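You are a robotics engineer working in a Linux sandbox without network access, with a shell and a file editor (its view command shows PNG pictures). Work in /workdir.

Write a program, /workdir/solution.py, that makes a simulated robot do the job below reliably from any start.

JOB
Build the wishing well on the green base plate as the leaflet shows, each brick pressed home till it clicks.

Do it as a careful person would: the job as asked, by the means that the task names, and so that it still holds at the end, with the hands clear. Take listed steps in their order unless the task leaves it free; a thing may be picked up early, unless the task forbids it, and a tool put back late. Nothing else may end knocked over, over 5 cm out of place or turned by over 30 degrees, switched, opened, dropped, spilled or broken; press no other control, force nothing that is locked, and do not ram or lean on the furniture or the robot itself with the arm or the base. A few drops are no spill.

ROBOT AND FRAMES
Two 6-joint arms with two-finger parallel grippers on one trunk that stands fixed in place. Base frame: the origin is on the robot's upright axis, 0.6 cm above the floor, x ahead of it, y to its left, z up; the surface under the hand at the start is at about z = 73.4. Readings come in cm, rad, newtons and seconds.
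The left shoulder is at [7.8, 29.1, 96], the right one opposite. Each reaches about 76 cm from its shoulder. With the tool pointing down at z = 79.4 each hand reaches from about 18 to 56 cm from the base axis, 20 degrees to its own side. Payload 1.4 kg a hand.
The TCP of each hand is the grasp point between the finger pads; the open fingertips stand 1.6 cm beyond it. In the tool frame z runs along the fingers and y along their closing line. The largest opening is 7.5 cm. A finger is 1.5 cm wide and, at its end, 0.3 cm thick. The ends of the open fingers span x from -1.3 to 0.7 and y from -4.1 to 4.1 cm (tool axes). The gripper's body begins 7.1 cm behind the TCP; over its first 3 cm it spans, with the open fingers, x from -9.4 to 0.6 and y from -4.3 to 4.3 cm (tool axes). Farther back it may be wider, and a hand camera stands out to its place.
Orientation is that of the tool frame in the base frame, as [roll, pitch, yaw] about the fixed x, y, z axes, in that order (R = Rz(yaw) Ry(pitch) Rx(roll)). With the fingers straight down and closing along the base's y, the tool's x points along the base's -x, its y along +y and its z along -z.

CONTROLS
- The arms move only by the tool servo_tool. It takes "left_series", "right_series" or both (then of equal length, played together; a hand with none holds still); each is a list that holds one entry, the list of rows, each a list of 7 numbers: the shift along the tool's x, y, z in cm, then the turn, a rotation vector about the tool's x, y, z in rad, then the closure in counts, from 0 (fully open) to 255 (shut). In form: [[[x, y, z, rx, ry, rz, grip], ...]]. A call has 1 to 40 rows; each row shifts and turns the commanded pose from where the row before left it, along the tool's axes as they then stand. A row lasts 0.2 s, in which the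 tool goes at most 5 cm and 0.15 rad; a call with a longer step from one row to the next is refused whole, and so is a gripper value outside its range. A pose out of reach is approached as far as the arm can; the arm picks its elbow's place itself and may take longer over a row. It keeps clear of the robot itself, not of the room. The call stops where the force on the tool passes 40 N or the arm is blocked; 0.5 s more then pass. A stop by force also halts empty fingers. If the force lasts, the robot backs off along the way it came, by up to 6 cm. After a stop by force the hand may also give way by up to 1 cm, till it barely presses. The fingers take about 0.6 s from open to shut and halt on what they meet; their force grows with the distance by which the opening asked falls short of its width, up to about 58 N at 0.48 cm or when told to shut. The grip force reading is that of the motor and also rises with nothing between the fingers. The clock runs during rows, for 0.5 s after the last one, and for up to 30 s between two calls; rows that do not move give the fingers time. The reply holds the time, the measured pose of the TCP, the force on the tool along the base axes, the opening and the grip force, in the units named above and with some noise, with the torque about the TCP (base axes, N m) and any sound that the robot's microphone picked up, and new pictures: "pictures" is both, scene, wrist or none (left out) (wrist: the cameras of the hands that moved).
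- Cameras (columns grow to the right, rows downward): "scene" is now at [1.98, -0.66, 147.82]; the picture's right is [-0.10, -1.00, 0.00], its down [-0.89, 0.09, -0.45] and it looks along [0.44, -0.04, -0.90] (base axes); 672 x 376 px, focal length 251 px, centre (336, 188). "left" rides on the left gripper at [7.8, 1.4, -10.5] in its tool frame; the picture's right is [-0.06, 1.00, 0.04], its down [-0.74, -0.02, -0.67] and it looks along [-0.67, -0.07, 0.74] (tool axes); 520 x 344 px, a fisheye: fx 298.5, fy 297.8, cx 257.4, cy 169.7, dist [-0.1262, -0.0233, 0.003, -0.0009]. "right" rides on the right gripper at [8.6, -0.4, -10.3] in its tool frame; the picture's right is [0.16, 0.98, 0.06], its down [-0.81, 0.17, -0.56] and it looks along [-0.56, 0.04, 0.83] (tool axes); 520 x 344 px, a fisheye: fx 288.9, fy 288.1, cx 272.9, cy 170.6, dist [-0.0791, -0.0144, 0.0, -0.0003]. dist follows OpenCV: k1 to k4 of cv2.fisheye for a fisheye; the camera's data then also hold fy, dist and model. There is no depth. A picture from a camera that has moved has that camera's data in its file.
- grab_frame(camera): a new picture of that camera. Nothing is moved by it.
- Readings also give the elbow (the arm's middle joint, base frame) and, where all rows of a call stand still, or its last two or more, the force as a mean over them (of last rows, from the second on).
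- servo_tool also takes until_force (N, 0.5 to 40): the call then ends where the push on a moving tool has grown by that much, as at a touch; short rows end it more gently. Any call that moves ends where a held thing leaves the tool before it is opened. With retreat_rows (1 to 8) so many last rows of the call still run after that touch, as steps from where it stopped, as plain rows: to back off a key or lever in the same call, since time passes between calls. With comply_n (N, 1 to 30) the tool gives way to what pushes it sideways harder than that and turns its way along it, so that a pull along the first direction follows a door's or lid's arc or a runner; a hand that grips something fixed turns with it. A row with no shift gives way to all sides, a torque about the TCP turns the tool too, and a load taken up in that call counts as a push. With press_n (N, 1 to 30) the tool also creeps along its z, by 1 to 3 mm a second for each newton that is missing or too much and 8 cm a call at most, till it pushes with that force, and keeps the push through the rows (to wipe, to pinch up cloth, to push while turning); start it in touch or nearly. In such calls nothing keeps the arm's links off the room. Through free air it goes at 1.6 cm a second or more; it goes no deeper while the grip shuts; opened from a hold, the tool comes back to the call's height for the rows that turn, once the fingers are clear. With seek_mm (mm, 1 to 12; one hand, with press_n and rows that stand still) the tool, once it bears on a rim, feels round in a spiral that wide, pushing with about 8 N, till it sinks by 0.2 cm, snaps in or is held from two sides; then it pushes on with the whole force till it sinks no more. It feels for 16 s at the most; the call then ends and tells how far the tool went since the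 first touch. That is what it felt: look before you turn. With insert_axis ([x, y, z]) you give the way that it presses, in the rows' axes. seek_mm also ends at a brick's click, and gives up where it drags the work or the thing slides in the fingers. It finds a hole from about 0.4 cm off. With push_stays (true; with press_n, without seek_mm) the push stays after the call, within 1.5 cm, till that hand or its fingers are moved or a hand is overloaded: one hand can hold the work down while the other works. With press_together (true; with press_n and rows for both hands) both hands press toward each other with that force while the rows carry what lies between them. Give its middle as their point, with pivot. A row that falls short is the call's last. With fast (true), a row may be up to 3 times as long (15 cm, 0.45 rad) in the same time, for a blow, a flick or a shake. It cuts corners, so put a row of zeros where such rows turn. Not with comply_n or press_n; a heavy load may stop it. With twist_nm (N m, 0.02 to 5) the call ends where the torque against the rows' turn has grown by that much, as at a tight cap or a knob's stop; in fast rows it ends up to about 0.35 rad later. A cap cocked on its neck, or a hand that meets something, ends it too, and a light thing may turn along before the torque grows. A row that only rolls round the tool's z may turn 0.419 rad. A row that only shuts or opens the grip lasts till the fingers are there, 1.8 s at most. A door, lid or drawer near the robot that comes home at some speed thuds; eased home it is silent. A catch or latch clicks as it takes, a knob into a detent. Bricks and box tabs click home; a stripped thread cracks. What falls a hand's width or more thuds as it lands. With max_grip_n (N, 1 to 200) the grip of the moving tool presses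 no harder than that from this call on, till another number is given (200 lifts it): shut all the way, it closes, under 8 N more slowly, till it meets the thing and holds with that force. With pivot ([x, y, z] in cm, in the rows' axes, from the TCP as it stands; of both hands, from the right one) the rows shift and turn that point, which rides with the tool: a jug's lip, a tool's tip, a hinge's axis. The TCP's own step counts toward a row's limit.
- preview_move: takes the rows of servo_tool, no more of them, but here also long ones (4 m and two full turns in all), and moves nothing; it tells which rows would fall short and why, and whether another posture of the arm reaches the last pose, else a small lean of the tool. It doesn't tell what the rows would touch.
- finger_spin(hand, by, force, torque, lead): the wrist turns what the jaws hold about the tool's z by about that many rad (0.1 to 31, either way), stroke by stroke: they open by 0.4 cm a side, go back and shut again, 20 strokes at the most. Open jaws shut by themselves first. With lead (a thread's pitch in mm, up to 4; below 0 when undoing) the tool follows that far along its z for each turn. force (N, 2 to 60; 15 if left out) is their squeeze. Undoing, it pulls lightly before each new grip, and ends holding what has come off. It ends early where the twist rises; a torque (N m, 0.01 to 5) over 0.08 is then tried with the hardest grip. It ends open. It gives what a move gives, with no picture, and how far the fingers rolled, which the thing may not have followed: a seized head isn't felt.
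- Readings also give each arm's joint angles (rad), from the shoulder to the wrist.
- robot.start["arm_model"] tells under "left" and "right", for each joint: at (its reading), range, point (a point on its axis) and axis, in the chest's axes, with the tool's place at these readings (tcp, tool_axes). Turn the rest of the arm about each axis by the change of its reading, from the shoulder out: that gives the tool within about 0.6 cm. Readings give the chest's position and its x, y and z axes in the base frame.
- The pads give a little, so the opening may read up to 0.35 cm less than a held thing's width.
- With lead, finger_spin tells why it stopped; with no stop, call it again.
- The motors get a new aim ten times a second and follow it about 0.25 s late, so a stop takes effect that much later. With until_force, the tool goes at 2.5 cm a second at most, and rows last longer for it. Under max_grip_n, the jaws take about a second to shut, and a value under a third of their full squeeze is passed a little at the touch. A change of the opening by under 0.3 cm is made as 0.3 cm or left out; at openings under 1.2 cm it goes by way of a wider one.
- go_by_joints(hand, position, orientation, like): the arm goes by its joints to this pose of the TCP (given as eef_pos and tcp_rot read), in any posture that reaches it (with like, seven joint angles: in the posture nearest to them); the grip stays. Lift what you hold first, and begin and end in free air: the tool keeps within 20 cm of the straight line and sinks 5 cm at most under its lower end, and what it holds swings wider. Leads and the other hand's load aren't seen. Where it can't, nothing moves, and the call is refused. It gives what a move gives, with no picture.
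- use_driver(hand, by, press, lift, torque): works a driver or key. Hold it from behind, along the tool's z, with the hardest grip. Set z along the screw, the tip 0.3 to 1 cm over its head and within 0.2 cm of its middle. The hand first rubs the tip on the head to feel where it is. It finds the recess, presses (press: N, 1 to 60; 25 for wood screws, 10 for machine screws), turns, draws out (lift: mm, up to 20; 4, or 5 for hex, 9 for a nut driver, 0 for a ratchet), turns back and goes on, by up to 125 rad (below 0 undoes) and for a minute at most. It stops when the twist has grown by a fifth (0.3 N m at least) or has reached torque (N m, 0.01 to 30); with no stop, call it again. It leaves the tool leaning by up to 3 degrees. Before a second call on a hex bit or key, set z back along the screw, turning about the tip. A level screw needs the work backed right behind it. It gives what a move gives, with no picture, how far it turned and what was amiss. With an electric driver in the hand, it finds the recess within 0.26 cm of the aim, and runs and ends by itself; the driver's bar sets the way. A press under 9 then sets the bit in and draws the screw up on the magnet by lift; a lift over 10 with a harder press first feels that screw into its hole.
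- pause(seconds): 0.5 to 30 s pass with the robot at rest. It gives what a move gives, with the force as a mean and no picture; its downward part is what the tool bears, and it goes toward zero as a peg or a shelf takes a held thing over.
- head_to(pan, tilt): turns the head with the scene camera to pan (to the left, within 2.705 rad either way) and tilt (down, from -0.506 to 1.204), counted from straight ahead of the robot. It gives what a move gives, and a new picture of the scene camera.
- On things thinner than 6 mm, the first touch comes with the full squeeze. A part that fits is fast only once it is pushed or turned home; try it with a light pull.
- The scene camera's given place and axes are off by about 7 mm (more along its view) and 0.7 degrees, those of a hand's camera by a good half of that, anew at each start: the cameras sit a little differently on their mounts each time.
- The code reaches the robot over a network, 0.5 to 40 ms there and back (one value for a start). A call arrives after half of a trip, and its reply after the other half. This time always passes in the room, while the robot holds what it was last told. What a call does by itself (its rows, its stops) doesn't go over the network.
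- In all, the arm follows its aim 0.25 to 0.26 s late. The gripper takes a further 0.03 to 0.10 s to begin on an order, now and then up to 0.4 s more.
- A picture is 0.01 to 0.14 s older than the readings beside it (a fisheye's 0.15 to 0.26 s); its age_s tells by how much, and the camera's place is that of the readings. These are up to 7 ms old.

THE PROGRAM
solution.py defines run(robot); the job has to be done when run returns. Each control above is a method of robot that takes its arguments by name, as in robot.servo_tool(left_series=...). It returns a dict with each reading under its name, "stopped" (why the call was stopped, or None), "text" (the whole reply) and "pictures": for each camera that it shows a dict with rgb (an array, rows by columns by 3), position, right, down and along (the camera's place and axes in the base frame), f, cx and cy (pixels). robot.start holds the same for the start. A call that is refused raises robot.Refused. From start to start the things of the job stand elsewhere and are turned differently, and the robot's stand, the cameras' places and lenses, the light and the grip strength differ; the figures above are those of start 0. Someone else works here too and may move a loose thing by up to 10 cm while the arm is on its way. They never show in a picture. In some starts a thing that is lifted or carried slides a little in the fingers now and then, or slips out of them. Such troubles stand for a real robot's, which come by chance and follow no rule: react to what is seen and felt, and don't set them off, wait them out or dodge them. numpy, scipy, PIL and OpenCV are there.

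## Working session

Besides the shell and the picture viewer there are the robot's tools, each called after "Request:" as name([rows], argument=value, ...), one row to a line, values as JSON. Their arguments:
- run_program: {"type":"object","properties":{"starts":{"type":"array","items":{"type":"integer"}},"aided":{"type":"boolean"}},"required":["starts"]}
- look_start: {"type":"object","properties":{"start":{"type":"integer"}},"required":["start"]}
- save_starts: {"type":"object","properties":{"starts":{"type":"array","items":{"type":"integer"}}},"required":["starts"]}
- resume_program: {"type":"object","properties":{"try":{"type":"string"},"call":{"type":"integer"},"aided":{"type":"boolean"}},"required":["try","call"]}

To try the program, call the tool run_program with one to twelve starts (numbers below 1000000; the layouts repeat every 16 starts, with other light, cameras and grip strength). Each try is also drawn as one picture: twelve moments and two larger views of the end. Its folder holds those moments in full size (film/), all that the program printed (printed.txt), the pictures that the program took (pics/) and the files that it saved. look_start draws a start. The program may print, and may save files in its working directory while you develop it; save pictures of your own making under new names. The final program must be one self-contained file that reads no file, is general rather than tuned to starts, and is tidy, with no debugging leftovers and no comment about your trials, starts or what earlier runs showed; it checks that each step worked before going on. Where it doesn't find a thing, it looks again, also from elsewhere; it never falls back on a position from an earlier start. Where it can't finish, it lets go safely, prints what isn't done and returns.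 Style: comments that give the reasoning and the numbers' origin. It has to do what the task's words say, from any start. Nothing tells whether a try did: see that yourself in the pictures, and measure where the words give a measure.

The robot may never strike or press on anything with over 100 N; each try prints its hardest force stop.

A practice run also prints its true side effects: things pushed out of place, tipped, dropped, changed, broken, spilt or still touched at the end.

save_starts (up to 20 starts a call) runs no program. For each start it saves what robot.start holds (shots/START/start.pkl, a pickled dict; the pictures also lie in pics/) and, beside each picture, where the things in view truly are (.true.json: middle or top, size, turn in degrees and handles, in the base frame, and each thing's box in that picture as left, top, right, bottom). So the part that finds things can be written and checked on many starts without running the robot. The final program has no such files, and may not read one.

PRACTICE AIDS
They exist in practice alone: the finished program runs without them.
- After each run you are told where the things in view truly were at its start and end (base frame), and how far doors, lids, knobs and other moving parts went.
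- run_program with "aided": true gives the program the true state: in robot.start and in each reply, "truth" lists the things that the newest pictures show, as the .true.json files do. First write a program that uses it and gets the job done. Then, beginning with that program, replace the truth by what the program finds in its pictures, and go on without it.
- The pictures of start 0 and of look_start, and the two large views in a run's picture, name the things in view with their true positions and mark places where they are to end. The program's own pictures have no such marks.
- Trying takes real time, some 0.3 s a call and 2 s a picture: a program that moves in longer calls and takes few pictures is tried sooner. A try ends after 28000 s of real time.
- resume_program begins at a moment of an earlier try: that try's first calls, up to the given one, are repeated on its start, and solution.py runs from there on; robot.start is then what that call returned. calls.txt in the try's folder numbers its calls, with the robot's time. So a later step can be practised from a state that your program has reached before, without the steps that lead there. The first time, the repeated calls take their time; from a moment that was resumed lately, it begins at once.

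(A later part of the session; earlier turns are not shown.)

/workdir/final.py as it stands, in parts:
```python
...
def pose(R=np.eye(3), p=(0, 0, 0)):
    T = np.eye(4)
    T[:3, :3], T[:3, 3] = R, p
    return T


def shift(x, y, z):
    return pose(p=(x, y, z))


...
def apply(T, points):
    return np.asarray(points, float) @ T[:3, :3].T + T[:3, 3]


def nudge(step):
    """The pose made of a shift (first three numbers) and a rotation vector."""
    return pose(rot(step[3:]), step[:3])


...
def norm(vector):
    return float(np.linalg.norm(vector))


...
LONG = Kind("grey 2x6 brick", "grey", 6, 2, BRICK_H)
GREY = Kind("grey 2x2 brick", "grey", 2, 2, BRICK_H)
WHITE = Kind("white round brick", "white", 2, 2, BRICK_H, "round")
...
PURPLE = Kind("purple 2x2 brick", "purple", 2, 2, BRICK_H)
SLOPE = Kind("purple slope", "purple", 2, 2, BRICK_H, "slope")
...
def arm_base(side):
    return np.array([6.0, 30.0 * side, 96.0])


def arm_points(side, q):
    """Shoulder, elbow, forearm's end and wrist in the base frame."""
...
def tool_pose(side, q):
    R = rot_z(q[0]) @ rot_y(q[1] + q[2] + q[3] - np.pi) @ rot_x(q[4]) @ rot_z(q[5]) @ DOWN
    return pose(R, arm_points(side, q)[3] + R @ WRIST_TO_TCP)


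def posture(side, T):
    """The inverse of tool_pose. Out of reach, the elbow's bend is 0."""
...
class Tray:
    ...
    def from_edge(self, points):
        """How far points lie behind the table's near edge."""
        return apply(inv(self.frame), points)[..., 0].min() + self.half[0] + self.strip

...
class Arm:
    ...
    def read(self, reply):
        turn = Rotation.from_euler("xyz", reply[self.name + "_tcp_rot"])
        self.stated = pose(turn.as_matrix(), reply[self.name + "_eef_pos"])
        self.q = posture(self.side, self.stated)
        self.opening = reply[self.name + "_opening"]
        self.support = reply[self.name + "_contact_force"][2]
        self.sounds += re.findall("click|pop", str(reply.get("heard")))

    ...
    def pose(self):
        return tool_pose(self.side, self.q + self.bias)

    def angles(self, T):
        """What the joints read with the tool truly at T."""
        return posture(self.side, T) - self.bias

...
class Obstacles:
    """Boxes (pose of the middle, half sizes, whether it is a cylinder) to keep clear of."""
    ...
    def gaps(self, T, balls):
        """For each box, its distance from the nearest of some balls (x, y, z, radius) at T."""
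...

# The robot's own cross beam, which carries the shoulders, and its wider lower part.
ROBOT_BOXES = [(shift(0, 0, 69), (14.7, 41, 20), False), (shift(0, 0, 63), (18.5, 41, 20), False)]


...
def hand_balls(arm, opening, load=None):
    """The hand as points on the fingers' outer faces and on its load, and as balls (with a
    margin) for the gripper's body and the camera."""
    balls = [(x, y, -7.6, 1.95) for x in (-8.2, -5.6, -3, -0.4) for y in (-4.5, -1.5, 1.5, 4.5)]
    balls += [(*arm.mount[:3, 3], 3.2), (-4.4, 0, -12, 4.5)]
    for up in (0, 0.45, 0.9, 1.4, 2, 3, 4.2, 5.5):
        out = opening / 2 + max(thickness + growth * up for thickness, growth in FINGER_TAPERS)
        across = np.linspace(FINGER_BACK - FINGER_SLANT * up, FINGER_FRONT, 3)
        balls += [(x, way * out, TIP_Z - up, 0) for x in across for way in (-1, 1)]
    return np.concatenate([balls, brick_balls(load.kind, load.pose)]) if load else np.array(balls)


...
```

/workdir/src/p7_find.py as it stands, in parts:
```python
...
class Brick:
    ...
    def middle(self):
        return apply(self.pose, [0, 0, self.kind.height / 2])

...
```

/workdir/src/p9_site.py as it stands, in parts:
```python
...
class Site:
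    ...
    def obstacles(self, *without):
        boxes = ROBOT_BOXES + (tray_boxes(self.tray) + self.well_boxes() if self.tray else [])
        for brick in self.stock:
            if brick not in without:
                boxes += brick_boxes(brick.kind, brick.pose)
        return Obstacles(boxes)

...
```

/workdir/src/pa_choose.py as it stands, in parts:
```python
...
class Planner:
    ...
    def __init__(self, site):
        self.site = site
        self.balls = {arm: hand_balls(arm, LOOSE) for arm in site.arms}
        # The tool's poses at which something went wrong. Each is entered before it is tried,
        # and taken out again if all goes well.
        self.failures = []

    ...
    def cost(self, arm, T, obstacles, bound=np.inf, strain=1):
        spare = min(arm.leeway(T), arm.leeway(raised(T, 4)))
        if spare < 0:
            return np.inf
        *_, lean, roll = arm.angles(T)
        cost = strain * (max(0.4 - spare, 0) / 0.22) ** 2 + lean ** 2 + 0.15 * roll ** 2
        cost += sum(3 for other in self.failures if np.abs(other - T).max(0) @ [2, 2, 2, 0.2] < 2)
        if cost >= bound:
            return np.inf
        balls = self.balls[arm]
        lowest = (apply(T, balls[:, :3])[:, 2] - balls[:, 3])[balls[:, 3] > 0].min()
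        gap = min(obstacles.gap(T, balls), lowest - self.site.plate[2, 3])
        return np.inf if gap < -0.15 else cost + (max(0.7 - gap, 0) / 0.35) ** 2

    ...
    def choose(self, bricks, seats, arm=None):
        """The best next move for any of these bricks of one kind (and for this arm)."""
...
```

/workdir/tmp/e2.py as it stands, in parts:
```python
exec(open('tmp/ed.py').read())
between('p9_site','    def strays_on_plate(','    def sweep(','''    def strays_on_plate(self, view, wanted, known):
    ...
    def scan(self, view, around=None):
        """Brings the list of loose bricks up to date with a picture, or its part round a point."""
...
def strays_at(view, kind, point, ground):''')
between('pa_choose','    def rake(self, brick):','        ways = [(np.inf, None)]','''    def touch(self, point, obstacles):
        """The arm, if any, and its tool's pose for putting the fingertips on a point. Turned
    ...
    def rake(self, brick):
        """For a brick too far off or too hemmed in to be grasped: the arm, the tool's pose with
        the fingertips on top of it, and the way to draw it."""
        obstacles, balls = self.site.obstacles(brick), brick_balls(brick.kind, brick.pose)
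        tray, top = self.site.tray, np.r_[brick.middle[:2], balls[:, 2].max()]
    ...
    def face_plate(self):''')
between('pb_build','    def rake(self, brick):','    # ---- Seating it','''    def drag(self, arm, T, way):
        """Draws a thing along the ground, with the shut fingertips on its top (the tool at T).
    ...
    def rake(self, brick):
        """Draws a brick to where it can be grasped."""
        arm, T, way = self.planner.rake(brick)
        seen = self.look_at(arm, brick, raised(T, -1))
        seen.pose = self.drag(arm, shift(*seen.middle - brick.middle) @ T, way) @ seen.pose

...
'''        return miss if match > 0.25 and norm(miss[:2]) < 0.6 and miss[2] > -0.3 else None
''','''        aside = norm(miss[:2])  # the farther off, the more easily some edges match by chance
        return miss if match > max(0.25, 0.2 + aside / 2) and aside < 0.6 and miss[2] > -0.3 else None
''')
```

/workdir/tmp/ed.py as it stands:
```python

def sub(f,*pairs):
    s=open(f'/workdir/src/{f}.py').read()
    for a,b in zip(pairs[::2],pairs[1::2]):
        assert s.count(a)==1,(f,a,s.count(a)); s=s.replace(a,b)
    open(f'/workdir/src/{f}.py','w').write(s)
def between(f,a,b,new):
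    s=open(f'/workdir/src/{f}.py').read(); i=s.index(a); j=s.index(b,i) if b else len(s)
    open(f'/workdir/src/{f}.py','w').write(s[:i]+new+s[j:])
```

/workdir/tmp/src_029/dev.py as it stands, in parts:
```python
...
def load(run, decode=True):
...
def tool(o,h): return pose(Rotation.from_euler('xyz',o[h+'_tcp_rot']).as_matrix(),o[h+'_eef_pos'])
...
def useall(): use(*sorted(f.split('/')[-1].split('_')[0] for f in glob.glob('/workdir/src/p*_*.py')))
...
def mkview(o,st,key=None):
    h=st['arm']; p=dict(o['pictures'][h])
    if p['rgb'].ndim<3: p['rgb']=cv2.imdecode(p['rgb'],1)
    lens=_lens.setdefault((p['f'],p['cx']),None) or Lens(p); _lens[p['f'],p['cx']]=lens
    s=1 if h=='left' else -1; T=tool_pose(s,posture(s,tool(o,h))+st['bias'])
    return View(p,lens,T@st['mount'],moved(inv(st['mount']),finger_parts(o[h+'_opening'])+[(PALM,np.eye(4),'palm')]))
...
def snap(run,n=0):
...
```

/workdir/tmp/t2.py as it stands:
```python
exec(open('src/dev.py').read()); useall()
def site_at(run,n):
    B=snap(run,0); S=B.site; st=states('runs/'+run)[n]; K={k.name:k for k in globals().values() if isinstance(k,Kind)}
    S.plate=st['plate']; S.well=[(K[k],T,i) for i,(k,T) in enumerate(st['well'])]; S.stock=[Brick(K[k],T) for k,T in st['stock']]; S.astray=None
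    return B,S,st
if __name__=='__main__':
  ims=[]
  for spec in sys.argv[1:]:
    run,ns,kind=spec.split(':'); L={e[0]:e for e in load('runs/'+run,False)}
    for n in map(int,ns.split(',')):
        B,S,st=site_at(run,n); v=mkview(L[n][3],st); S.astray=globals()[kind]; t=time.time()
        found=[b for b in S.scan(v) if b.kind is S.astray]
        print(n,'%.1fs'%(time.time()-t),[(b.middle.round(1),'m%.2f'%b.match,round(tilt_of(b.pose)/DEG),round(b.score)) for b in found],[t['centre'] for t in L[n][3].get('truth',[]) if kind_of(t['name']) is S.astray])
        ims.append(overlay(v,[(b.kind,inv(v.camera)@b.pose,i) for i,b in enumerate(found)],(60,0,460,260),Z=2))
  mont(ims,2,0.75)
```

```bash
cd /workdir && export OMP_NUM_THREADS=1 OPENBLAS_NUM_THREADS=1 && python - <<'E'
exec(open('tmp/ed.py').read())
sub('pb_build','''        aside = norm(miss[:2])  # the farther off, the more easily some edges match by chance
        return miss if match > max(0.25, 0.2 + aside / 2) and aside < 0.6 and miss[2] > -0.3 else None
''','''        aside = max(norm(miss[:2]), 0.1)  # the farther off, the more easily edges match by chance
        return miss if match > 0.2 + aside / 2 and aside < 0.6 and miss[2] > -0.3 else None
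''')
E
cat > tmp/d1.py <<'E'
exec(open('src/dev.py').read()); useall()
for run,n in (('024_start3',849),('028_start67',19),('028_start67',869),('029_start131',430),('029_start131',928),('029_start131',940),('029_start131',949),('029_start136',549)):
    L={e[0]:e for e in load('runs/'+run,False)}; _,nm,k,o=L[n]; h='left' if 'left_series' in k else 'right'
    try: B=snap(run,0)
    except Exception as e: print(run,e); continue
    arm=[a for a in B.site.arms if a.name==h][0]; T=tool(o,h); q=posture(arm.side,T); Tt=tool_pose(arm.side,q+arm.bias)
    balls=hand_balls(arm,o[h+'_opening']); O=Obstacles(ROBOT_BOXES)
    d=np.array([O.gaps(T,b[None]) for b in balls]); i=d.min(1).argmin()
    print(run,n,h,len(k[h+'_series'][0]),'tcp',T[:3,3].round(1),'q',q,'gap stated',O.gaps(T,balls),'true',O.gaps(Tt,balls),'ball',balls[i],apply(T,balls[i,:3]).round(1),'cam',apply(T,arm.mount[:3,3]).round(1),'wrist',arm_points(arm.side,q)[3].round(1))
E
python tmp/d1.py; sh show.sh 029_start131 915 975 150;  sh show.sh 029_start131 420 440 150; sh show.sh 029_start136 535 560 150
```

```text
024_start3 849 right 1 tcp [22.9  1.8 77.8] q [0.99 0.64 1.57 1.07 0.44 1.9 ] gap stated [1.14 1.01] true [0.93 0.76] ball [-4.64  3.93 -3.9   0.  ] [19.4 -1.3 83.4] cam [35.2 -0.6 83.6] wrist [26.1  0.9 94.7]
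028_start67 19 right 13 tcp [ 25.  -23.7  88.5] q [ 0.36 -0.41  2.29  0.89 -0.    0.16] gap stated [3.36 6.39] true [3.   6.12] ball [  7.76   0.02 -10.49   3.2 ] [ 15.2 -28.6  95.5] cam [ 15.2 -28.6  95.5] wrist [ 22.9 -23.7 105.6]
028_start67 869 right 1 tcp [22.9  1.9 77.7] q [0.99 0.65 1.57 1.07 0.44 1.91] gap stated [1.25 1.09] true [0.85 0.67] ball [-4.64  3.86 -3.9   0.  ] [19.6 -1.2 83.2] cam [34.1 -1.2 83.7] wrist [26.2  1.  94.6]
029_start131 430 left 6 tcp [ 30.9 -18.4  80.3] q [-1.11  1.07  0.68  1.08  0.21  0.67] gap stated [2.18 0.98] true [2.67 0.7 ] ball [  8.85   0.57 -10.64   3.2 ] [ 20.1 -12.7  86.9] cam [ 20.1 -12.7  86.9] wrist [ 29.2 -16.9  97.4]
029_start131 928 left 1 tcp [22.7  0.8 77.6] q [-0.92  0.55  1.76  0.92 -0.51 -1.81] gap stated [0.93 0.58] true [0.87 0.34] ball [-4.64 -3.86 -3.9   0.  ] [19.1  3.6 83.2] cam [34.6  6.  82.4] wrist [26.5  3.2 94.2]
029_start131 940 right 1 tcp [22.7  1.9 77.6] q [0.99 0.65 1.57 1.07 0.44 1.93] gap stated [1.12 0.91] true [0.78 0.58] ball [-4.64  3.84 -3.9   0.  ] [19.4 -1.2 83.1] cam [35.4 -0.4 83.4] wrist [26.1  0.9 94.4]
029_start131 949 right 2 tcp [22.7  1.9 77.8] q [1.   0.64 1.58 1.06 0.44 1.91] gap stated [0.99 0.86] true [0.65 0.51] ball [-4.64  3.9  -3.9   0.  ] [19.3 -1.2 83.3] cam [35.3 -0.6 83.8] wrist [26.   0.9 94.6]
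029_start136 549 left 1 tcp [24.  35.6 77.1] q [ 0.32  0.14  2.38  0.59 -0.24 -1.04] gap stated [1.51 0.88] true [2.44 1.55] ball [-0.4  -4.5  -7.6   1.95] [20.5 33.6 85. ] cam [16.9 45.1 85.7] wrist [25.5 36.4 94.2]
916 press 25 ['pop', 'click'] [-2.3 0.4 -1.7]
920 check [0.4 -0.3 0.6|-1.0 -2.1 0.3] rawz -1.1 m0.49 ['click', 'pop', 'click']
920 STEP 10 yellow round brick t=1451 cost 10.3 [20.97 1.87 74.41]
923 hover [('yellow round brick', 0.79, 1, array([0.7, 0.1, 0.3]))]
923 grasp left 30 0 cost 9.0 [32.88 0.91 74.56]
925 refine [0.2 -0.4 1.9|-0.0 -0.1 -0.2] 0.50
928 ! left hand out of reach, approached as far as the arm can: row 1 (row 1: the arm would meet the robot's body; short by 0.4 cm and 0.0 rad)
928 TROUBLE the left arm stopped (out of reach)
930 STEP 10 yellow round brick t=1484 cost 6.5 [21.66 1.99 74.88]
935 hover [('yellow round brick', 0.63, 1, array([0.3, -0. , 0.3]))]
935 grasp right 25 0 cost 4.8 seat
937 refine [-0.5 -0.4 0.9|-0.1 0.8 0.4] 0.55
940 ! right hand out of reach, approached as far as the arm can: row 1 (row 1: the arm would meet the robot's body; short by 0.4 cm and 0.0 rad)
940 TROUBLE the right arm stopped (out of reach)
942 STEP 10 yellow round brick t=1520 cost 7.7 [21.9 1.89 75.22]
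944 hover [('yellow round brick', 0.62, 1, array([0.1, -0. , -0.1]))]
944 grasp right 25 0 cost 7.4 seat
946 refine [-0.8 1.0 0.5| 0.5 -0.3 0.7] 0.54
949 ! right hand out of reach, approached as far as the arm can: row 2 (row 2: the arm would meet the robot's body; short by 0.5 cm and 0.0 rad)
949 TROUBLE the right arm stopped (out of reach)
951 STEP 10 yellow round brick t=1535 cost 9.7 [21.9 1.89 75.22]
955 hover [('yellow round brick', 0.83, 0, array([-0.4, 0.1, -0.2]))]
955 grasp left -25 0 cost 9.6 [33.22 3.89 74.56]
957 refine [0.9 -0.0 -1.0| 0.4 0.2 1.2] 0.81
961 down 0.59 F -0.9 False
962 refine [0.2 -0.2 -0.2| 0.4 0.7 0.4] 0.69
967 shut [-0.4 0.0 -1.2| 0.0 -0.1 -0.0] 3.1
969 load [-0.5 -0.3 0.1| 0.1 0.2 0.1] m0.63
420 miss [-0.9 0.2 6.6| 0.8 -0.0 0.4] m0.49
424 miss [0.7 -0.2 2.8|-0.1 -0.0 0.9] m0.45
424 rests [0.1 0.1 3.3]
425 slide 0 0.4 [-1.9 -1.3 0.3]
427 miss [0.8 -0.2 2.8|-0.1 0.0 0.8] m0.46
427 rests [0.1 0.1 3.3]
430 ! left hand out of reach, approached as far as the arm can: row 2 (row 2: the arm would meet the robot's body; short by 0.3 cm and 0.0 rad)
430 TROUBLE the left arm stopped (out of reach)
437 check [-0.0 0.1 0.6|-0.6 -0.7 -0.4] rawz 1.0 m0.62 ['pop', 'click']
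536 press 23 ['click'] [-0.8 1.4 -4.6]
541 check [0.1 -0.0 0.0|-0.4 -0.3 0.0] rawz -0.6 m0.58 ['click']
541 STEP 8 purple 2x2 brick t=848 cost 3.6 [26.14 35.97 75.11]
543 hover [('purple 2x2 brick', 0.7, 0, array([-0.1, -0.2, -0. ])), ('purple slope', 0.78, 0, array([-1. , -7.8, -0.1]))]
543 grasp left 15 0 cost 3.3 seat
545 refine [0.1 -0.3 -0.0| 0.0 0.6 -0.3] 0.68
549 ! left hand out of reach, approached as far as the arm can: row 1 (row 1: the arm would meet the robot's body; short by 0.5 cm and 0.0 rad)
549 TROUBLE the left arm stopped (out of reach)
551 STEP 8 purple 2x2 brick t=865 cost 4.7 [26.1 35.77 75.09]
553 hover [('purple 2x2 brick', 0.72, 0, array([0. , 0.1, -0.1])), ('purple slope', 0.65, 0, array([-1. , -7.3, -0.1]))]
553 grasp left 5 0 cost 5.1 seat
555 refine [-0.3 -0.2 0.8| 0.5 -0.4 0.2] 0.66
559 down 0.70 F 1.2 False
560 refine [0.0 -0.1 0.1|-0.1 0.2 -0.3] 0.50
```

```bash
cd /workdir && export OMP_NUM_THREADS=1 OPENBLAS_NUM_THREADS=1 && cat > tmp/d2.py <<'E'
exec(open('src/dev.py').read()); useall()
O=Obstacles(ROBOT_BOXES); data=[]
for run in sorted(glob.glob('runs/02[4-9]_*')):
    try: B=snap(run[5:],0)
    except Exception: continue
    last=-9
    for n,nm,k,o in load(run,False):
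        if nm!='servo_tool': continue
        h='left' if 'left_series' in k else 'right'
        if o[h+'_eef_pos'][0]>36: continue
        arm=[a for a in B.site.arms if a.name==h][0]; T=tool(o,h)
        balls=hand_balls(arm,o[h+'_opening']); g=O.gaps(T,balls); bad='would meet' in o['text']
        if g.min()<4: data.append((run,n,arm.side,T,o[h+'_opening'],bad,g))
        if g.min()<1.4 and not bad:
            d=np.array([O.gaps(T,b[None]) for b in balls]); i=d.min(1).argmin()
            if n-last>6: print(run,n,h,g,balls[i],apply(T,balls[i,:3]).round(1)); last=n
pickle.dump(data,open('tmp/d2.pkl','wb'))
E
python tmp/d2.py; grep -l preview_move runs/*/calls.txt | head
```

```text
runs/024_start10 472 left [4.32 1.39] [  7.83   1.13 -10.7    3.2 ] [22.2 39.5 85.7]
runs/024_start13 381 left [4.65 1.22] [  8.79   1.53 -10.99   3.2 ] [22.6 27.6 84.8]
runs/024_start13 528 right [4.41 1.12] [  7.67  -0.84 -10.37   3.2 ] [22.3  3.1 85. ]
runs/024_start13 604 right [2.78 1.28] [  7.67  -0.84 -10.37   3.2 ] [ 19.1 -45.   84.8]
runs/024_start15 274 left [3.89 1.33] [  7.73   0.68 -10.84   3.2 ] [21.8 39.  86.1]
runs/024_start2 343 right [3.83 0.97] [ 7.58 -0.43 -9.99  3.2 ] [21.7  2.2 85.6]
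runs/024_start3 272 right [3.23 1.34] [  8.71  -1.03 -10.78   3.2 ] [ 21.1 -24.5  86.7]
runs/024_start3 321 right [3.   1.26] [  8.71  -1.03 -10.78   3.2 ] [ 20.9 -18.1  86.8]
runs/024_start3 430 right [2.05 1.3 ] [  8.71  -1.03 -10.78   3.2 ] [ 20.  -24.4  87.3]
runs/024_start3 843 right [2.3  1.36] [-2.13  3.64 -0.4   0.  ] [19.8 -0.9 83.4]
runs/025_start16 249 right [1.8  1.34] [-5.6   4.5  -7.6   1.95] [20.7  9.4 85.4]
runs/026_start24 218 right [4.87 1.07] [  8.6   -0.87 -10.33   3.2 ] [22.8  0.1 80.5]
runs/026_start24 225 right [4.13 0.33] [  8.6   -0.87 -10.33   3.2 ] [22.  -0.1 81.5]
runs/026_start24 232 right [4.22 0.42] [  8.6   -0.87 -10.33   3.2 ] [22.1 -0.1 78.5]
runs/026_start31 1305 left [5.06 1.29] [  8.56   0.78 -10.38   3.2 ] [23.  35.5 83.5]
runs/026_start31 1391 left [2.59 0.03] [  8.56   0.78 -10.38   3.2 ] [20.5  5.2 85.5]
runs/026_start32 373 right [4.48 0.68] [  8.1   -0.38 -10.69   3.2 ] [ 22.4 -15.2  81.5]
runs/026_start32 380 right [4.26 0.46] [  8.1   -0.38 -10.69   3.2 ] [ 22.2 -15.6  79.1]
runs/026_start32 387 right [4.96 1.16] [  8.1   -0.38 -10.69   3.2 ] [ 22.9 -15.8  79.6]
runs/026_start32 394 right [3.99 0.19] [  8.1   -0.38 -10.69   3.2 ] [ 21.9 -15.6  77.9]
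runs/026_start32 401 right [4.64 0.84] [  8.1   -0.38 -10.69   3.2 ] [ 22.5 -15.3  78.7]
runs/026_start32 408 right [4.22 0.42] [  8.1   -0.38 -10.69   3.2 ] [ 22.1 -15.3  80.7]
runs/026_start32 415 right [4.39 0.59] [  8.1   -0.38 -10.69   3.2 ] [ 22.3 -15.3  77.1]
runs/026_start32 422 right [4.73 0.93] [  8.1   -0.38 -10.69   3.2 ] [ 22.6 -16.   79.3]
runs/026_start32 429 right [4.5 0.7] [  8.1   -0.38 -10.69   3.2 ] [ 22.4 -15.8  79.6]
runs/026_start32 519 right [4.73 0.93] [  8.1   -0.38 -10.69   3.2 ] [ 22.6 -16.   76. ]
runs/026_start41 1353 left [4.28 1.25] [  9.26   1.55 -11.1    3.2 ] [22.2 16.2 85.5]
runs/026_start41 1360 left [4.27 0.53] [  9.26   1.55 -11.1    3.2 ] [22.2 16.2 83.7]
runs/027_start24 580 left [1.66 1.38] [-0.4  -4.5  -7.6   1.95] [19.5 34.6 86.2]
runs/027_start24 773 left [1.37 2.27] [  8.79   1.5  -10.8    3.2 ] [19.2 34.  90. ]
runs/027_start24 847 left [2.93 1.04] [  8.79   1.5  -10.8    3.2 ] [20.8 23.3 86.5]
runs/027_start26 384 left [4.6  1.37] [  8.55   1.13 -10.41   3.2 ] [22.5 35.  85.2]
runs/027_start31 611 left [5.12 1.38] [  8.56   0.79 -10.36   3.2 ] [23.  35.4 83.8]
runs/027_start31 831 left [4.02 1.15] [-0.4  -4.5  -7.6   1.95] [21.4 19.2 84.2]
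runs/028_start64 445 right [1.78 1.33] [-8.2   1.5  -7.6   1.95] [19.4 13.1 86.2]
runs/028_start64 801 left [2.9  1.29] [-0.4  -4.5  -7.6   1.95] [21.7 21.6 83.7]
runs/028_start64 808 left [3.01 1.35] [-0.4  -4.5  -7.6   1.95] [21.8 21.3 82.5]
runs/028_start66 195 left [3.95 1.  ] [  9.39   1.11 -11.08   3.2 ] [21.9 23.1 85.5]
runs/028_start66 409 right [3.22 0.91] [  8.52  -1.25 -11.32   3.2 ] [21.1  0.8 86.2]
runs/028_start67 791 right [1.76 1.24] [-4.64  4.08 -3.9   0.  ] [19.7 16.4 83.4]
runs/028_start67 798 right [2.02 1.27] [-5.6   4.5  -7.6   1.95] [20.  15.4 85.8]
runs/028_start67 866 right [1.3  1.49] [-8.2   4.5  -7.6   1.95] [17.9 -1.5 89.2]
runs/028_start76 168 right [0.89 3.93] [  9.06  -0.43 -10.78   3.2 ] [ 18.6 -33.9  90.1]
runs/028_start76 369 right [4.18 1.1 ] [-0.4   4.5  -7.6   1.95] [21.  13.7 84.7]
runs/028_start76 405 left [4.24 1.01] [-0.4  -4.5  -7.6   1.95] [20.9 25.7 84.7]
runs/028_start76 639 left [4.82 1.26] [  7.88   0.76 -10.48   3.2 ] [22.7 25.5 84.4]
runs/028_start77 605 right [4.22 1.14] [  8.    -1.19 -11.06   3.2 ] [22.1  2.5 85.4]
runs/028_start81 810 right [4.57 1.39] [  8.29  -0.47 -10.35   3.2 ] [ 22.5 -20.7  85.3]
runs/029_start129 769 right [4.34 1.4 ] [  9.13  -0.02 -10.84   3.2 ] [ 22.2 -19.7  85.7]
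runs/029_start129 975 right [3.77 1.13] [  9.13  -0.02 -10.84   3.2 ] [21.7 11.7 86. ]
runs/029_start130 167 left [4.08 1.23] [  9.15   0.72 -11.25   3.2 ] [22.  22.8 85.7]
runs/029_start130 343 right [3.17 1.12] [  8.36  -0.69 -10.33   3.2 ] [ 21.1 -37.9  86.5]
runs/029_start130 422 right [4.12 1.32] [  8.36  -0.69 -10.33   3.2 ] [22.   1.8 85.8]
runs/029_start131 429 left [2.22 1.04] [  8.85   0.57 -10.64   3.2 ] [ 20.1 -12.7  86.9]
runs/029_start131 515 right [1.09 2.63] [  8.86  -1.03 -11.04   3.2 ] [ 19.  -25.3  88.8]
runs/029_start131 522 right [1.06 1.77] [  8.86  -1.03 -11.04   3.2 ] [ 19.  -25.1  87.9]
runs/029_start131 529 right [0.24 1.22] [  8.86  -1.03 -11.04   3.2 ] [ 18.1 -25.1  87.4]
runs/029_start131 536 right [1.35 5.47] [  8.86  -1.03 -11.04   3.2 ] [ 18.4 -25.   91.7]
runs/029_start131 543 right [1.33 1.47] [  8.86  -1.03 -11.04   3.2 ] [ 19.2 -25.1  87.6]
runs/029_start131 922 left [3.61 0.89] [ 0.6  -3.24  1.6   0.  ] [19.4 -2.1 80.7]
runs/029_start131 930 left [1.9  1.29] [-2.85 -2.82 -1.4   0.  ] [19.6  3.1 83.6]
runs/029_start131 937 right [1.31 1.5 ] [-8.2   4.5  -7.6   1.95] [17.8 -1.5 90.1]
runs/029_start131 945 right [1.25 1.45] [-8.2   4.5  -7.6   1.95] [17.7 -1.2 90.2]
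runs/029_start131 959 left [1.27 1.62] [  8.85   0.57 -10.64   3.2 ] [18.6  2.4 91.2]
runs/029_start131 966 left [1.03 1.71] [  8.85   0.57 -10.64   3.2 ] [18.9  2.5 89.8]
runs/029_start136 548 left [1.45 0.97] [-0.4  -4.5  -7.6   1.95] [20.4 33.6 85.2]
runs/029_start136 555 left [-0.48  2.51] [  9.41   1.53 -11.15   3.2 ] [16.8 28.7 90.7]
runs/029_start136 562 left [-1.05  1.22] [  9.41   1.53 -11.15   3.2 ] [16.8 28.8 87.9]
runs/029_start136 742 left [0.85 1.64] [  9.41   1.53 -11.15   3.2 ] [17.8 21.4 91.6]
runs/029_start136 749 left [-0.06  0.06] [  9.41   1.53 -11.15   3.2 ] [17.8 21.3 88.2]
runs/029_start136 877 left [2.3  1.18] [  9.41   1.53 -11.15   3.2 ] [20.2 22.9 87. ]
runs/029_start138 472 left [3.42 0.48] [  7.97   0.68 -10.5    3.2 ] [21.3 26.7 85.4]
runs/029_start138 479 left [ 3.4 -0.4] [  7.97   0.68 -10.5    3.2 ] [21.3 26.6 82.6]
runs/029_start143 855 left [4.22 1.22] [-0.4  -4.5  -7.6   1.95] [21.5 19.2 84. ]
```

```bash
cd /workdir && export OMP_NUM_THREADS=1 OPENBLAS_NUM_THREADS=1 && head -32 runs/028_start67/exp.txt | cut -c1-160; cat > tmp/d3.py <<'E'
exec(open('src/dev.py').read()); useall()
O=Obstacles(ROBOT_BOXES)
for run,ns in (('028_start67',(15,17,19,38,40,42,44)),('029_start131',(13,15,17,19,430))):
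  L={e[0]:e for e in load('runs/'+run,False)};B=snap(run,0)
  for n in ns:
    _,nm,k,o=L[n]
    if nm!='servo_tool': continue
    h='left' if 'left_series' in k else 'right'
    arm=[a for a in B.site.arms if a.name==h][0]; T=tool(L[n-1][3],h); print(run,n,h,len(k[h+'_series'][0]))
    for i,r in enumerate(k[h+'_series'][0]):
        T=T@nudge(np.array(r[:6])); 
        if n==19 and i>6 or i==len(k[h+'_series'][0])-1: print('  ',i+1,T[:3,3].round(1),posture(arm.side,T),O.gaps(T,hand_balls(arm,5.1)),apply(T,arm.mount[:3,3]).round(1))
E
python tmp/d3.py
```

```text
  6  mount left [ 2.8 -1.9 -4.5| 0.3 -0.2 -0.1]
  8  mount left [ 3.1 -2.1 -4.1| 0.2 -0.3 -0.0]
 10  mount left [ 2.7 -2.5 -4.6|-0.0 -0.1 -0.1]
 12  mount left [ 3.0 -2.0 -4.5| 0.2 -0.3 -0.0]
 16  mount right [ 0.8  4.5  4.3| 0.3  0.6 -0.4]
 18  mount right [ 1.7  4.8  2.4| 0.1  0.3 -0.1]
 19       !  right hand out of reach, approached as far as the arm can: row 11 (row 11: the arm would meet the robot's body; short by 0.5 cm and 0.07 rad)
 19 TROUBLE the right arm stopped (out of reach)
 26  mount left [ 2.4 -2.0 -4.5| 0.2 -0.0 -0.2]
 28  mount left [ 2.9 -1.9 -4.6| 0.3 -0.2 -0.1]
 30  mount left [ 2.9 -2.4 -4.1| 0.1 -0.2 -0.1]
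 32  mount left [ 2.8 -2.1 -4.5| 0.2 -0.2 -0.1]
 36  mount right [ 1.4  4.7  4.0| 0.3  0.4 -0.3]
 38  mount right [ 2.3  5.3  1.9| 0.3  0.0 -0.1]
 40  mount right [ 1.6  5.1  3.7| 0.5  0.3 -0.3]
 42  mount right [ 2.8  4.9  2.2| 0.1 -0.2  0.0]
 42 bearings [ 33.59 -16.91  74.61   0.  ] [ 1.2  0.6  0.9  1.5 -0.4 -0.9  0.5 -0.1  0.8 -0.9 -0.1 -1.4] cost 6.7206736271735865 worst 1.4301794070022842
 42 [[ 0.6 -0.1 -0.5 -0.1 -0.9  0.3  0.7 -0.1]
 [-0.5  0.9 -0.5  0.3  0.3 -0.3 -0.4  0.4]
 [-0.3 -0.3 -0.1  1.  -0.2  0.2 -0.1  0. ]
 [-0.4  0.1 -0.3  0.4 -0.1  0.4  0.6 -0.6]
 [-0.2  0.5  0.3 -0.1  1.4 -0.2 -0.8 -0. ]
 [ 0.   0.   0.4 -0.5  0.6  0.9 -0.6 -0.8]]
 42 facing [37. 28.]
 44  sweep [ 23. -47.  75.] 3 []
 46  sweep [ 40. -48.  75.] 7 [(array([ 41., -30.,  74.]), 0.91, 0)]
 48  sweep [ 42. -20.  75.] 9 [(array([ 41., -30.,  75.]), 0.9, 0)]
 50  sweep [ 26. -19.  75.] 11 []
 53  sweep [28.  9. 75.] 14 []
 55  sweep [45.  7. 75.] 16 []
 55 stock ['blue tile', 'brown 2x6 plate', 'brown 2x6 plate', 'grey 2x2 brick', 'grey 2x2 brick', 'grey 2x6 brick', 'pink round brick', 'pink round brick', 'pur
 55 STEP 2 blue tile t=208 cost 5.6 [ 41.31 -30.47  74.68]
028_start67 15 right 19
   19 [ 33.2 -20.7  94.7] [0.33 0.4  1.28 1.64 0.01 0.01] [17.34 16.59] [ 27.8 -22.7 106.4]
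028_start67 17 right 13
   13 [ 33.2 -20.2  83.9] [0.48 0.28 1.85 1.01 0.   1.06] [12.24 11.26] [ 32.9 -28.   94.4]
028_start67 19 right 13
   8 [ 27.1 -23.2  88. ] [ 0.39 -0.24  2.19  0.9  -0.    0.38] [5.04 7.36] [ 19.  -29.5  96. ]
   9 [ 26.3 -23.4  88.4] [ 0.38 -0.31  2.23  0.9  -0.    0.28] [4.23 7.01] [ 17.3 -29.2  95.9]
   10 [ 25.5 -23.5  88.8] [ 0.36 -0.39  2.27  0.9  -0.    0.19] [3.75 6.81] [ 15.8 -28.7  95.9]
   11 [ 24.7 -23.6  88.8] [ 0.35 -0.47  2.32  0.89 -0.    0.09] [3.19 6.5 ] [ 14.4 -28.1  95.4]
   12 [ 24.1 -23.7  88.8] [ 0.34 -0.54  2.36  0.88 -0.   -0.01] [2.72 6.29] [ 13.2 -27.4  94.9]
   13 [ 24.1 -23.7  88.8] [ 0.34 -0.54  2.36  0.88 -0.   -0.01] [2.72 6.29] [ 13.2 -27.4  94.9]
028_start67 38 right 1
   1 [ 34.4 -17.3  84.4] [ 0.54  0.34  1.74  1.05 -0.    1.07] [13.19 12.27] [ 34.6 -25.1  94.8]
028_start67 40 right 1
   1 [ 29.  -19.7  86.4] [ 0.42 -0.12  2.17  0.75 -0.    0.  ] [3.23 7.52] [ 19.1 -24.2  93.7]
028_start67 42 right 1
   1 [ 34.4 -17.6  84. ] [ 0.29  0.35  1.75  1.04 -0.   -1.06] [11.92 12.18] [ 28.8 -12.2  94.4]
028_start67 44 right 1
   1 [ 23.3 -47.2  91.8] [-0.63  0.19  1.66  1.43 -0.09  0.53] [8.81 9.07] [ 17.5 -46.6 103.4]
029_start131 13 left 40
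   40 [32.9 46.5 91.7] [ 0.51  0.33  1.45  1.35 -0.03 -0.37] [13.52 16.19] [ 23.8  45.9 102.1]
029_start131 15 right 20
   20 [ 32.5 -19.6  94.5] [ 0.37  0.39  1.31  1.62  0.   -0.02] [16.56 15.84] [ 26.4 -22.9 106.9]
029_start131 17 right 13
   13 [ 30.5 -19.5  84.1] [0.54 0.21 1.93 0.99 0.   1.  ] [9.64 8.83] [ 31.2 -28.4  95.1]
029_start131 19 right 13
   8 [ 27.9 -21.4  86.7] [ 0.44 -0.09  2.13  0.88 -0.01  0.33] [5.45 7.52] [ 20.1 -29.2  95.7]
   9 [ 27.5 -21.5  87. ] [ 0.43 -0.14  2.15  0.87 -0.01  0.24] [4.56 7.52] [ 18.8 -28.8  95.6]
   10 [ 27.2 -21.6  87.2] [ 0.41 -0.18  2.18  0.85 -0.01  0.15] [3.84 7.59] [ 17.7 -28.2  95.4]
   11 [ 27.  -21.6  87.2] [ 0.4  -0.22  2.22  0.83 -0.01  0.05] [3.06 7.63] [ 16.6 -27.5  95. ]
   12 [ 26.8 -21.6  87.2] [ 0.39 -0.26  2.25  0.8  -0.02 -0.04] [2.43 7.74] [ 15.7 -26.7  94.5]
   13 [ 26.8 -21.6  87.2] [ 0.39 -0.26  2.25  0.8  -0.02 -0.04] [2.43 7.74] [ 15.7 -26.7  94.5]
029_start131 430 left 6
   6 [ 29.9 -16.6  76.9] [-1.11  1.14  0.66  1.12  0.2   0.67] [ 1.58 -1.39] [ 19.5 -11.6  84.5]
```

```bash
cd /workdir && export OMP_NUM_THREADS=1 OPENBLAS_NUM_THREADS=1 && cat > tmp/e3.py <<'E'
exec(open('tmp/ed.py').read())
sub('p8_plan','''# The robot's own cross beam, which carries the shoulders, and its wider lower part.
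ROBOT_BOXES = [(shift(0, 0, 69), (14.7, 41, 20), False), (shift(0, 0, 63), (18.5, 41, 20), False)]
''','''# The robot's own cross beam, its wider lower part, and the shoulders that it carries.
ROBOT_BOXES = [(shift(0, 0, 69), (14.7, 41, 20), False), (shift(0, 0, 63), (18.5, 41, 20), False),
               *((pose(p=arm_base(side)), (6, 6, 7), True) for side in (1, -1))]
''','''    margin) for the gripper's body and the camera."""
    balls = [(x, y, -7.6, 1.95) for x in (-8.2, -5.6, -3, -0.4) for y in (-4.5, -1.5, 1.5, 4.5)]
    balls += [(*arm.mount[:3, 3], 3.2), (-4.4, 0, -12, 4.5)]
''','''    margin) for the camera, which comes first, and the gripper's body."""
    balls = [(*arm.mount[:3, 3], 3.2), (-4.4, 0, -12, 4.5)]
    balls += [(x, y, -7.6, 1.95) for x in (-8.2, -5.6, -3, -0.4) for y in (-4.5, -1.5, 1.5, 4.5)]
''')
sub('pa_choose','''        *_, lean, roll = arm.angles(T)
''','''        *_, lean, roll = angles = arm.angles(T)
''','''        gap = min(obstacles.gap(T, balls), lowest - self.site.plate[2, 3])
''','''        # The robot stops a gripper that, going by the readings, comes within 1.1 cm of its body.
        from_body = self.body.gap(tool_pose(arm.side, angles), balls[1:]) - 1.3
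        gap = min(obstacles.gap(T, balls), lowest - self.site.plate[2, 3], from_body)
''','''        self.site = site
        self.balls''','''        self.site, self.body = site, Obstacles(ROBOT_BOXES)
        self.balls''')
E
python tmp/e3.py; sh mk.sh; cat tmp/plan2.py; cat > tmp/d4.py <<'E'
exec(open('src/dev.py').read()); useall()
import re
for run in sys.argv[1:]:
  for l in open('runs/'+run+'/exp.txt'):
    m=re.match(r' *(\d+) STEP .*cost (\S+) \[ *([\d.]+)',l)
    if not m or float(m[3])>28: continue
    n=int(m[1]); 
    try: B=snap(run,n)
    except EOFError: continue
    P=B.planner; P.body=Obstacles(ROBOT_BOXES); step,kind,_=B.to_do[0]; seats=[s for a,k,s in B.to_do if (a,k)==(step,kind)]
    br=[b for b in B.site.stock if b.kind is kind and abs(b.middle[0]-float(m[3]))<.02]
    if not br: continue
    t=time.time(); mv=P.choose(br,seats)
    print(run,l.strip()[:70],'->','%.1f'%mv.cost,mv.brick and (mv.grasp.arm.name,mv.grasp.tilt,mv.grasp.skew,mv.seat is not None),'%.1fs'%(time.time()-t))
E
python tmp/d4.py 028_start67 029_start131 029_start136 028_start64 028_start76 029_start143
```

```text
exec(open('src/dev.py').read()); useall()
log=lambda *a:print(*a,end=' ')
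for run in sys.argv[1:]:
    t0=time.time(); B=snap(run); site=B.site
    pl=Planner(site); print(run,end=': '); pl.face_plate(); todo=list(LEAFLET)
    while todo:
        step,K,_=todo[0]; same=[e for e in todo if e[:2]==(step,K)]; bs=[b for b in site.stock if b.kind is K]; e=same[0]; txt=K.name.split()[0][:2]+':'
        for k in range(4 if bs else 0):
            try: m=pl.choose(bs,[e[2] for e in same])
            except Trouble: txt+='NOSEAT'; break
            if m.brick is None:
                try: a,Tt,way=pl.rake(bs[0])
                except Trouble: txt+='NONE'; site.stock.remove(bs[0]); break
                bs[0].pose=shift(*way)@bs[0].pose; txt+='RAKE%s%.0f%s>'%(a.name[0],np.degrees(np.arccos(-Tt[2,2])),way[:2].round()); continue
            txt+='%s%d%s'%(m.grasp.arm.name[0].upper(),m.grasp.tilt,'s%d'%m.grasp.skew if m.grasp.skew else '')
            if m.seat is not None: txt+='(%.0f)'%m.cost; site.stock.remove(m.brick); e=min(same,key=lambda e:norm(e[2][:3,3]-m.seat[:3,3])); break
            m.brick.pose=m.spot; txt+='>'
        todo=[x for x in todo if x is not e]; site.well.append((K,e[2],len(site.well))); print(txt,end=' ')
    print('%.0fs'%(time.time()-t0))
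028_start67 551 STEP 7 brown 2x6 plate t=863 cost 0.4 [ 27.74 -33.44  74.81] -> 0.4 ('right', 0, 0, True) 0.0s
028_start67 589 STEP 8 purple 2x2 brick t=923 cost 6.2 [23.18 17.29 75.01] -> 9.7 ('left', -25, 0, False) 0.6s
028_start67 781 STEP 9 purple slope t=1164 cost 7.5 [23.6  17.4  75.33] -> 9.9 ('left', -25, 0, False) 0.6s
028_start67 861 STEP 10 yellow round brick t=1276 cost 8.6 [21.48  2.05 74.73] -> 13.4 ('right', -25, 0, False) 1.8s
028_start67 871 STEP 10 yellow round brick t=1291 cost 7.4 [21.96  2.   75.21] -> 9.7 ('left', -25, 0, False) 1.6s
029_start131 545 STEP 7 brown 2x6 plate t=812 cost 0.4 [ 27.77 -33.45  74.66] -> 0.4 ('right', 0, 0, True) 0.0s
029_start131 841 STEP 9 purple slope t=1330 cost 9.8 [22.81 17.08 74.32] -> 9.8 ('left', -25, 0, False) 0.6s
029_start131 920 STEP 10 yellow round brick t=1451 cost 10.3 [20.97  1.87 74.41] -> inf None 0.3s
029_start131 930 STEP 10 yellow round brick t=1484 cost 6.5 [21.66  1.99 74.88] -> 10.9 ('right', -25, 0, False) 1.6s
029_start131 942 STEP 10 yellow round brick t=1520 cost 7.7 [21.9   1.89 75.22] -> 9.8 ('right', -25, 0, False) 1.7s
029_start131 951 STEP 10 yellow round brick t=1535 cost 9.7 [21.9   1.89 75.22] -> 9.8 ('right', -25, 0, False) 2.3s
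029_start136 541 STEP 8 purple 2x2 brick t=848 cost 3.6 [26.14 35.97 75.11] -> 6.4 ('left', 5, 0, True) 0.1s
029_start136 551 STEP 8 purple 2x2 brick t=865 cost 4.7 [26.1  35.77 75.09] -> 8.8 ('left', 5, 0, True) 0.1s
029_start136 640 STEP 8 purple slope t=982 cost 4.6 [ 27.13 -20.22  75.14] -> 5.5 ('right', 0, 0, False) 1.4s
029_start136 739 STEP 9 purple slope t=1102 cost 5.9 [25.12 28.43 75.02] -> 8.4 ('left', -10, -12, False) 1.2s
028_start64 435 STEP 5 white round brick t=610 cost 1.9 [23.31 14.23 74.04] -> 3.6 ('right', 25, 0, True) 0.3s
028_start64 794 STEP 9 purple slope t=1071 cost 6.4 [23.63 27.09 74.73] -> 9.8 ('left', -25, 0, False) 0.8s
028_start76 360 STEP 5 white round brick t=594 cost 0.1 [25.52 15.18 74.65] -> 1.6 ('right', 25, 0, True) 0.6s
028_start76 398 STEP 5 white round brick t=655 cost 2.1 [25.87 23.05 74.66] -> 3.5 ('right', 25, 0, True) 0.4s
029_start143 585 STEP 8 purple slope t=887 cost 0.2 [24.8  46.46 74.21] -> 0.3 ('left', 5, 0, True) 0.1s
029_start143 765 STEP 9 purple slope t=1117 cost 9.7 [23.04 34.18 73.83] -> 9.7 ('left', -25, 0, False) 1.2s
029_start143 849 STEP 10 yellow round brick t=1225 cost 1.8 [24.44 23.38 73.54] -> 4.4 ('left', -10, 0, True) 0.4s
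```

```bash
cd /workdir && export OMP_NUM_THREADS=1 OPENBLAS_NUM_THREADS=1 && python - <<'E'
exec(open('tmp/ed.py').read())
sub('pa_choose','balls[1:]) - 1.3','balls[1:]) - 1.2','within 1.1 cm','within 1.2 cm')
E
cat > tmp/d5.py <<'E'
exec(open('src/dev.py').read()); useall()
for dx in (0,-.5,-1,-1.5):
    B=snap('029_start131',920); P=B.planner; P.body=Obstacles(ROBOT_BOXES); step,kind,seat=B.to_do[0]
    b=[b for b in B.site.stock if b.kind is kind][0]; b.pose=shift(dx,0,0)@b.pose
    mv=P.choose([b],[seat]); print(b.middle,mv.cost,B.site.tray.from_edge(b.middle), mv.brick and mv.grasp[2:])
    try: a,T,w=P.rake(b); print(' rake',a.name,posture(a.side,T),w)
    except Trouble as e: print(e)
E
python tmp/d5.py; timeout 500 python tmp/plan2.py 029_start131 028_start67 029_start136 029_start143 028_start76 028_start64 028_start77
```

```text
[20.97  1.87 74.41] inf -2.4372267912443384 None
no hand gets at the yellow round brick
[20.47  1.87 74.41] inf -2.933913174044534 None
no hand gets at the yellow round brick
[19.97  1.87 74.41] inf -3.430599556844733 None
no hand gets at the yellow round brick
[19.47  1.87 74.41] inf -3.927285939644932 None
no hand gets at the yellow round brick
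029_start131: facing [43. 44.] bl:R0(6) gr:R10(2) gr:R25(3) gr:R10(1) gr:R10(1) wh:R10(0) wh:L10>R10(0) pi:R10(0) pi:R25(1) br:R0(0) pu:R10(0) pu:R10(0) pu:R10(0) pu:L10>R10(0) pu: ye:R-25>R10(0) 7s
028_start67: facing [28. 37.] bl:R0(6) gr:L20(2) gr: gr:R10(1) gr:R10(1) wh:R10(0) wh:L25(3) pi:R10(0) pi:L15(0) br:R0(0) pu:R10(0) pu:R10(0) pu:R10(0) pu:L25(3) pu: ye:L-25>R10(0) 5s
029_start136: facing [14. 14.] bl:R5(6) gr:L10(1) gr:R10(1) gr:L10(1) gr:L10(1) wh:L10(0) wh:L10(0) pi:L10(0) pi:R15(0) br:L10(1) pu:L5(5) pu:R20(1) pu:R15(4) pu:R0>L15(0) pu:L-10>L10(0) ye:L15(0) 7s
029_start143: facing [12. 13.] bl:R5(6) gr:L10(1) gr:R10(2) gr:R15(2) gr:L10(3) wh:L10(0) wh:L10(0) pi:L10(0) pi:L10(0) br:R10(1) pu:L10(0) pu:L10(0) pu:R5(1) pu:R25>R10(0) pu:L-10s-12>L10(0) ye:L-10(2) 7s
028_start76: facing [15. 22.] bl:R0(5) gr:L10(2) gr:RAKEr0[2. 1.]>R10(2) gr:L10(2) gr:L25(3) wh:R25(2) wh:L-10(3) pi:R10(0) pi:R15(0) br:R0(0) pu:L10(1) pu:L10(0) pu:R10(0) pu:L15(0) pu:R10(1) ye:L15(0) 4s
028_start64: facing [22. 35.] bl:R0(5) gr:R10(2) gr:R15(2) gr:R10(1) gr:R15(1) wh:R15(0) wh:R25(3) pi:R10(0) pi:R25(1) br:R0(0) pu:L25(1) pu:R10(0) pu:L25(2) pu:L20(1) pu:L-10s12>R10(0) ye:R10(0) 4s
028_start77: facing [47. 49.] bl:R5(6) gr:R10(1) gr:L10>R10(1) gr:R15(2) gr:R15(2) wh:R10(0) wh:L25(3) pi:R10(0) pi:R20(1) br:R0(0) pu:R10(0) pu:R5(0) pu:R10(0) pu:R5(1) pu:L10>R10(0) ye:R10(0) 4s
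```

```bash
cd /workdir && export OMP_NUM_THREADS=1 OPENBLAS_NUM_THREADS=1 && python - <<'E'
exec(open('tmp/ed.py').read())
between('pa_choose','        # The robot stops a gripper','    def pick_cost','''        gap = min(obstacles.gap(T, balls), lowest - self.site.plate[2, 3])
        if gap < -0.15:
            return np.inf
        # The robot may stop a gripper that, going by the readings, comes within 1.2 cm of its body.
        gap = min(gap, self.body.gap(tool_pose(arm.side, angles), balls[1:]) - 1.2)
        return cost + (max(0.7 - gap, 0) / 0.35) ** 2

''')
E
python tmp/d5.py; python tmp/d4.py 029_start131 029_start136; cat > tmp/c6.py <<'E'
exec(open('tmp/t2.py').read().split("if __name__")[0])
_VERB=0
for run,n,kind,astray in (('029_start137',808,SLOPE,1),('029_start137',823,SLOPE,1),('029_start130',187,LONG,0),('029_start130',468,WHITE,0),('029_start136',239,GREY,0),('028_start81',453,WHITE,0),('028_start84',248,LONG,0),('028_start67',591,PURPLE,0),('029_start132',237,LONG,0),('029_start129',85,LONG,0),('028_start64',273,GREY,0)):
    L={e[0]:e for e in load('runs/'+run,False)}
    B,S,st=site_at(run,n); v=mkview(L[n][3],st); S.astray=kind if astray else None
    b=min([b for b in S.stock if b.kind is kind],key=lambda b:norm(b.middle-v.camera[:3,3]))
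    S.scan(v,b.middle)
    print(run,n,kind.name,[(x.kind.name,round(x.match,2),round(float(x.score),1),(x.middle-b.middle).round(1)) for x in S.stock if norm(x.middle-b.middle)<6])
E
python tmp/c6.py
```

```text
[20.97  1.87 74.41] 20.493889694612584 -2.4372267912443384 (-25, 0)
no hand gets at the yellow round brick
[20.47  1.87 74.41] 31.538968832851513 -2.933913174044534 (-25, 0)
no hand gets at the yellow round brick
[19.97  1.87 74.41] inf -3.430599556844733 None
no hand gets at the yellow round brick
[19.47  1.87 74.41] inf -3.927285939644932 None
no hand gets at the yellow round brick
029_start131 545 STEP 7 brown 2x6 plate t=812 cost 0.4 [ 27.77 -33.45  74.66] -> 0.4 ('right', 0, 0, True) 0.0s
029_start131 841 STEP 9 purple slope t=1330 cost 9.8 [22.81 17.08 74.32] -> 9.8 ('left', -25, 0, False) 0.6s
029_start131 920 STEP 10 yellow round brick t=1451 cost 10.3 [20.97  1.87 74.41] -> 20.5 ('right', -25, 0, False) 1.7s
029_start131 930 STEP 10 yellow round brick t=1484 cost 6.5 [21.66  1.99 74.88] -> 10.4 ('right', -25, 0, False) 1.6s
029_start131 942 STEP 10 yellow round brick t=1520 cost 7.7 [21.9   1.89 75.22] -> 9.8 ('right', -25, 0, False) 1.9s
029_start131 951 STEP 10 yellow round brick t=1535 cost 9.7 [21.9   1.89 75.22] -> 9.8 ('right', -25, 0, False) 1.9s
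029_start136 541 STEP 8 purple 2x2 brick t=848 cost 3.6 [26.14 35.97 75.11] -> 6.4 ('left', 5, 0, True) 0.1s
029_start136 551 STEP 8 purple 2x2 brick t=865 cost 4.7 [26.1  35.77 75.09] -> 8.8 ('left', 5, 0, True) 0.1s
029_start136 640 STEP 8 purple slope t=982 cost 4.6 [ 27.13 -20.22  75.14] -> 5.2 ('right', 0, 0, False) 1.4s
029_start136 739 STEP 9 purple slope t=1102 cost 5.9 [25.12 28.43 75.02] -> 7.9 ('left', -10, -12, False) 1.1s
029_start137 808 purple slope [('purple slope', 0.44, 7.0, array([0.3, 0.3, 0.1]))]
029_start137 823 purple slope [('purple slope', 0.38, 4.4, array([ 0.3,  0.3, -0.2]))]
029_start130 187 grey 2x6 brick [('grey 2x6 brick', 0.49, 12.2, array([0.2, 0.3, 0.7]))]
029_start130 468 white round brick [('white round brick', 0.38, 3.8, array([-0. , -0.2, -0.5]))]
029_start136 239 grey 2x2 brick [('grey 2x2 brick', 0.63, 12.3, array([-0.2, -0.3,  0. ]))]
028_start81 453 white round brick [('white round brick', 0.39, 4.2, array([0.2, 0.8, 0.7]))]
028_start84 248 grey 2x6 brick [('brown 2x6 plate', 0.63, 27.3, array([0. , 0.1, 0.7])), ('pink round brick', 0.57, 12.4, array([0.9, 5.3, 0. ]))]
028_start67 591 purple 2x2 brick [('purple 2x2 brick', 1.0, 0.0, array([0., 0., 0.]))]
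029_start132 237 grey 2x6 brick [('grey 2x2 brick', 0.6, 24.7, array([-3. , -1.4,  0.1]))]
029_start129 85 grey 2x6 brick [('grey 2x6 brick', 0.45, 14.7, array([1.4, 3.4, 0.4]))]
028_start64 273 grey 2x2 brick [('grey 2x2 brick', 0.69, 23.4, array([-2.2,  2.6,  0.3]))]
```

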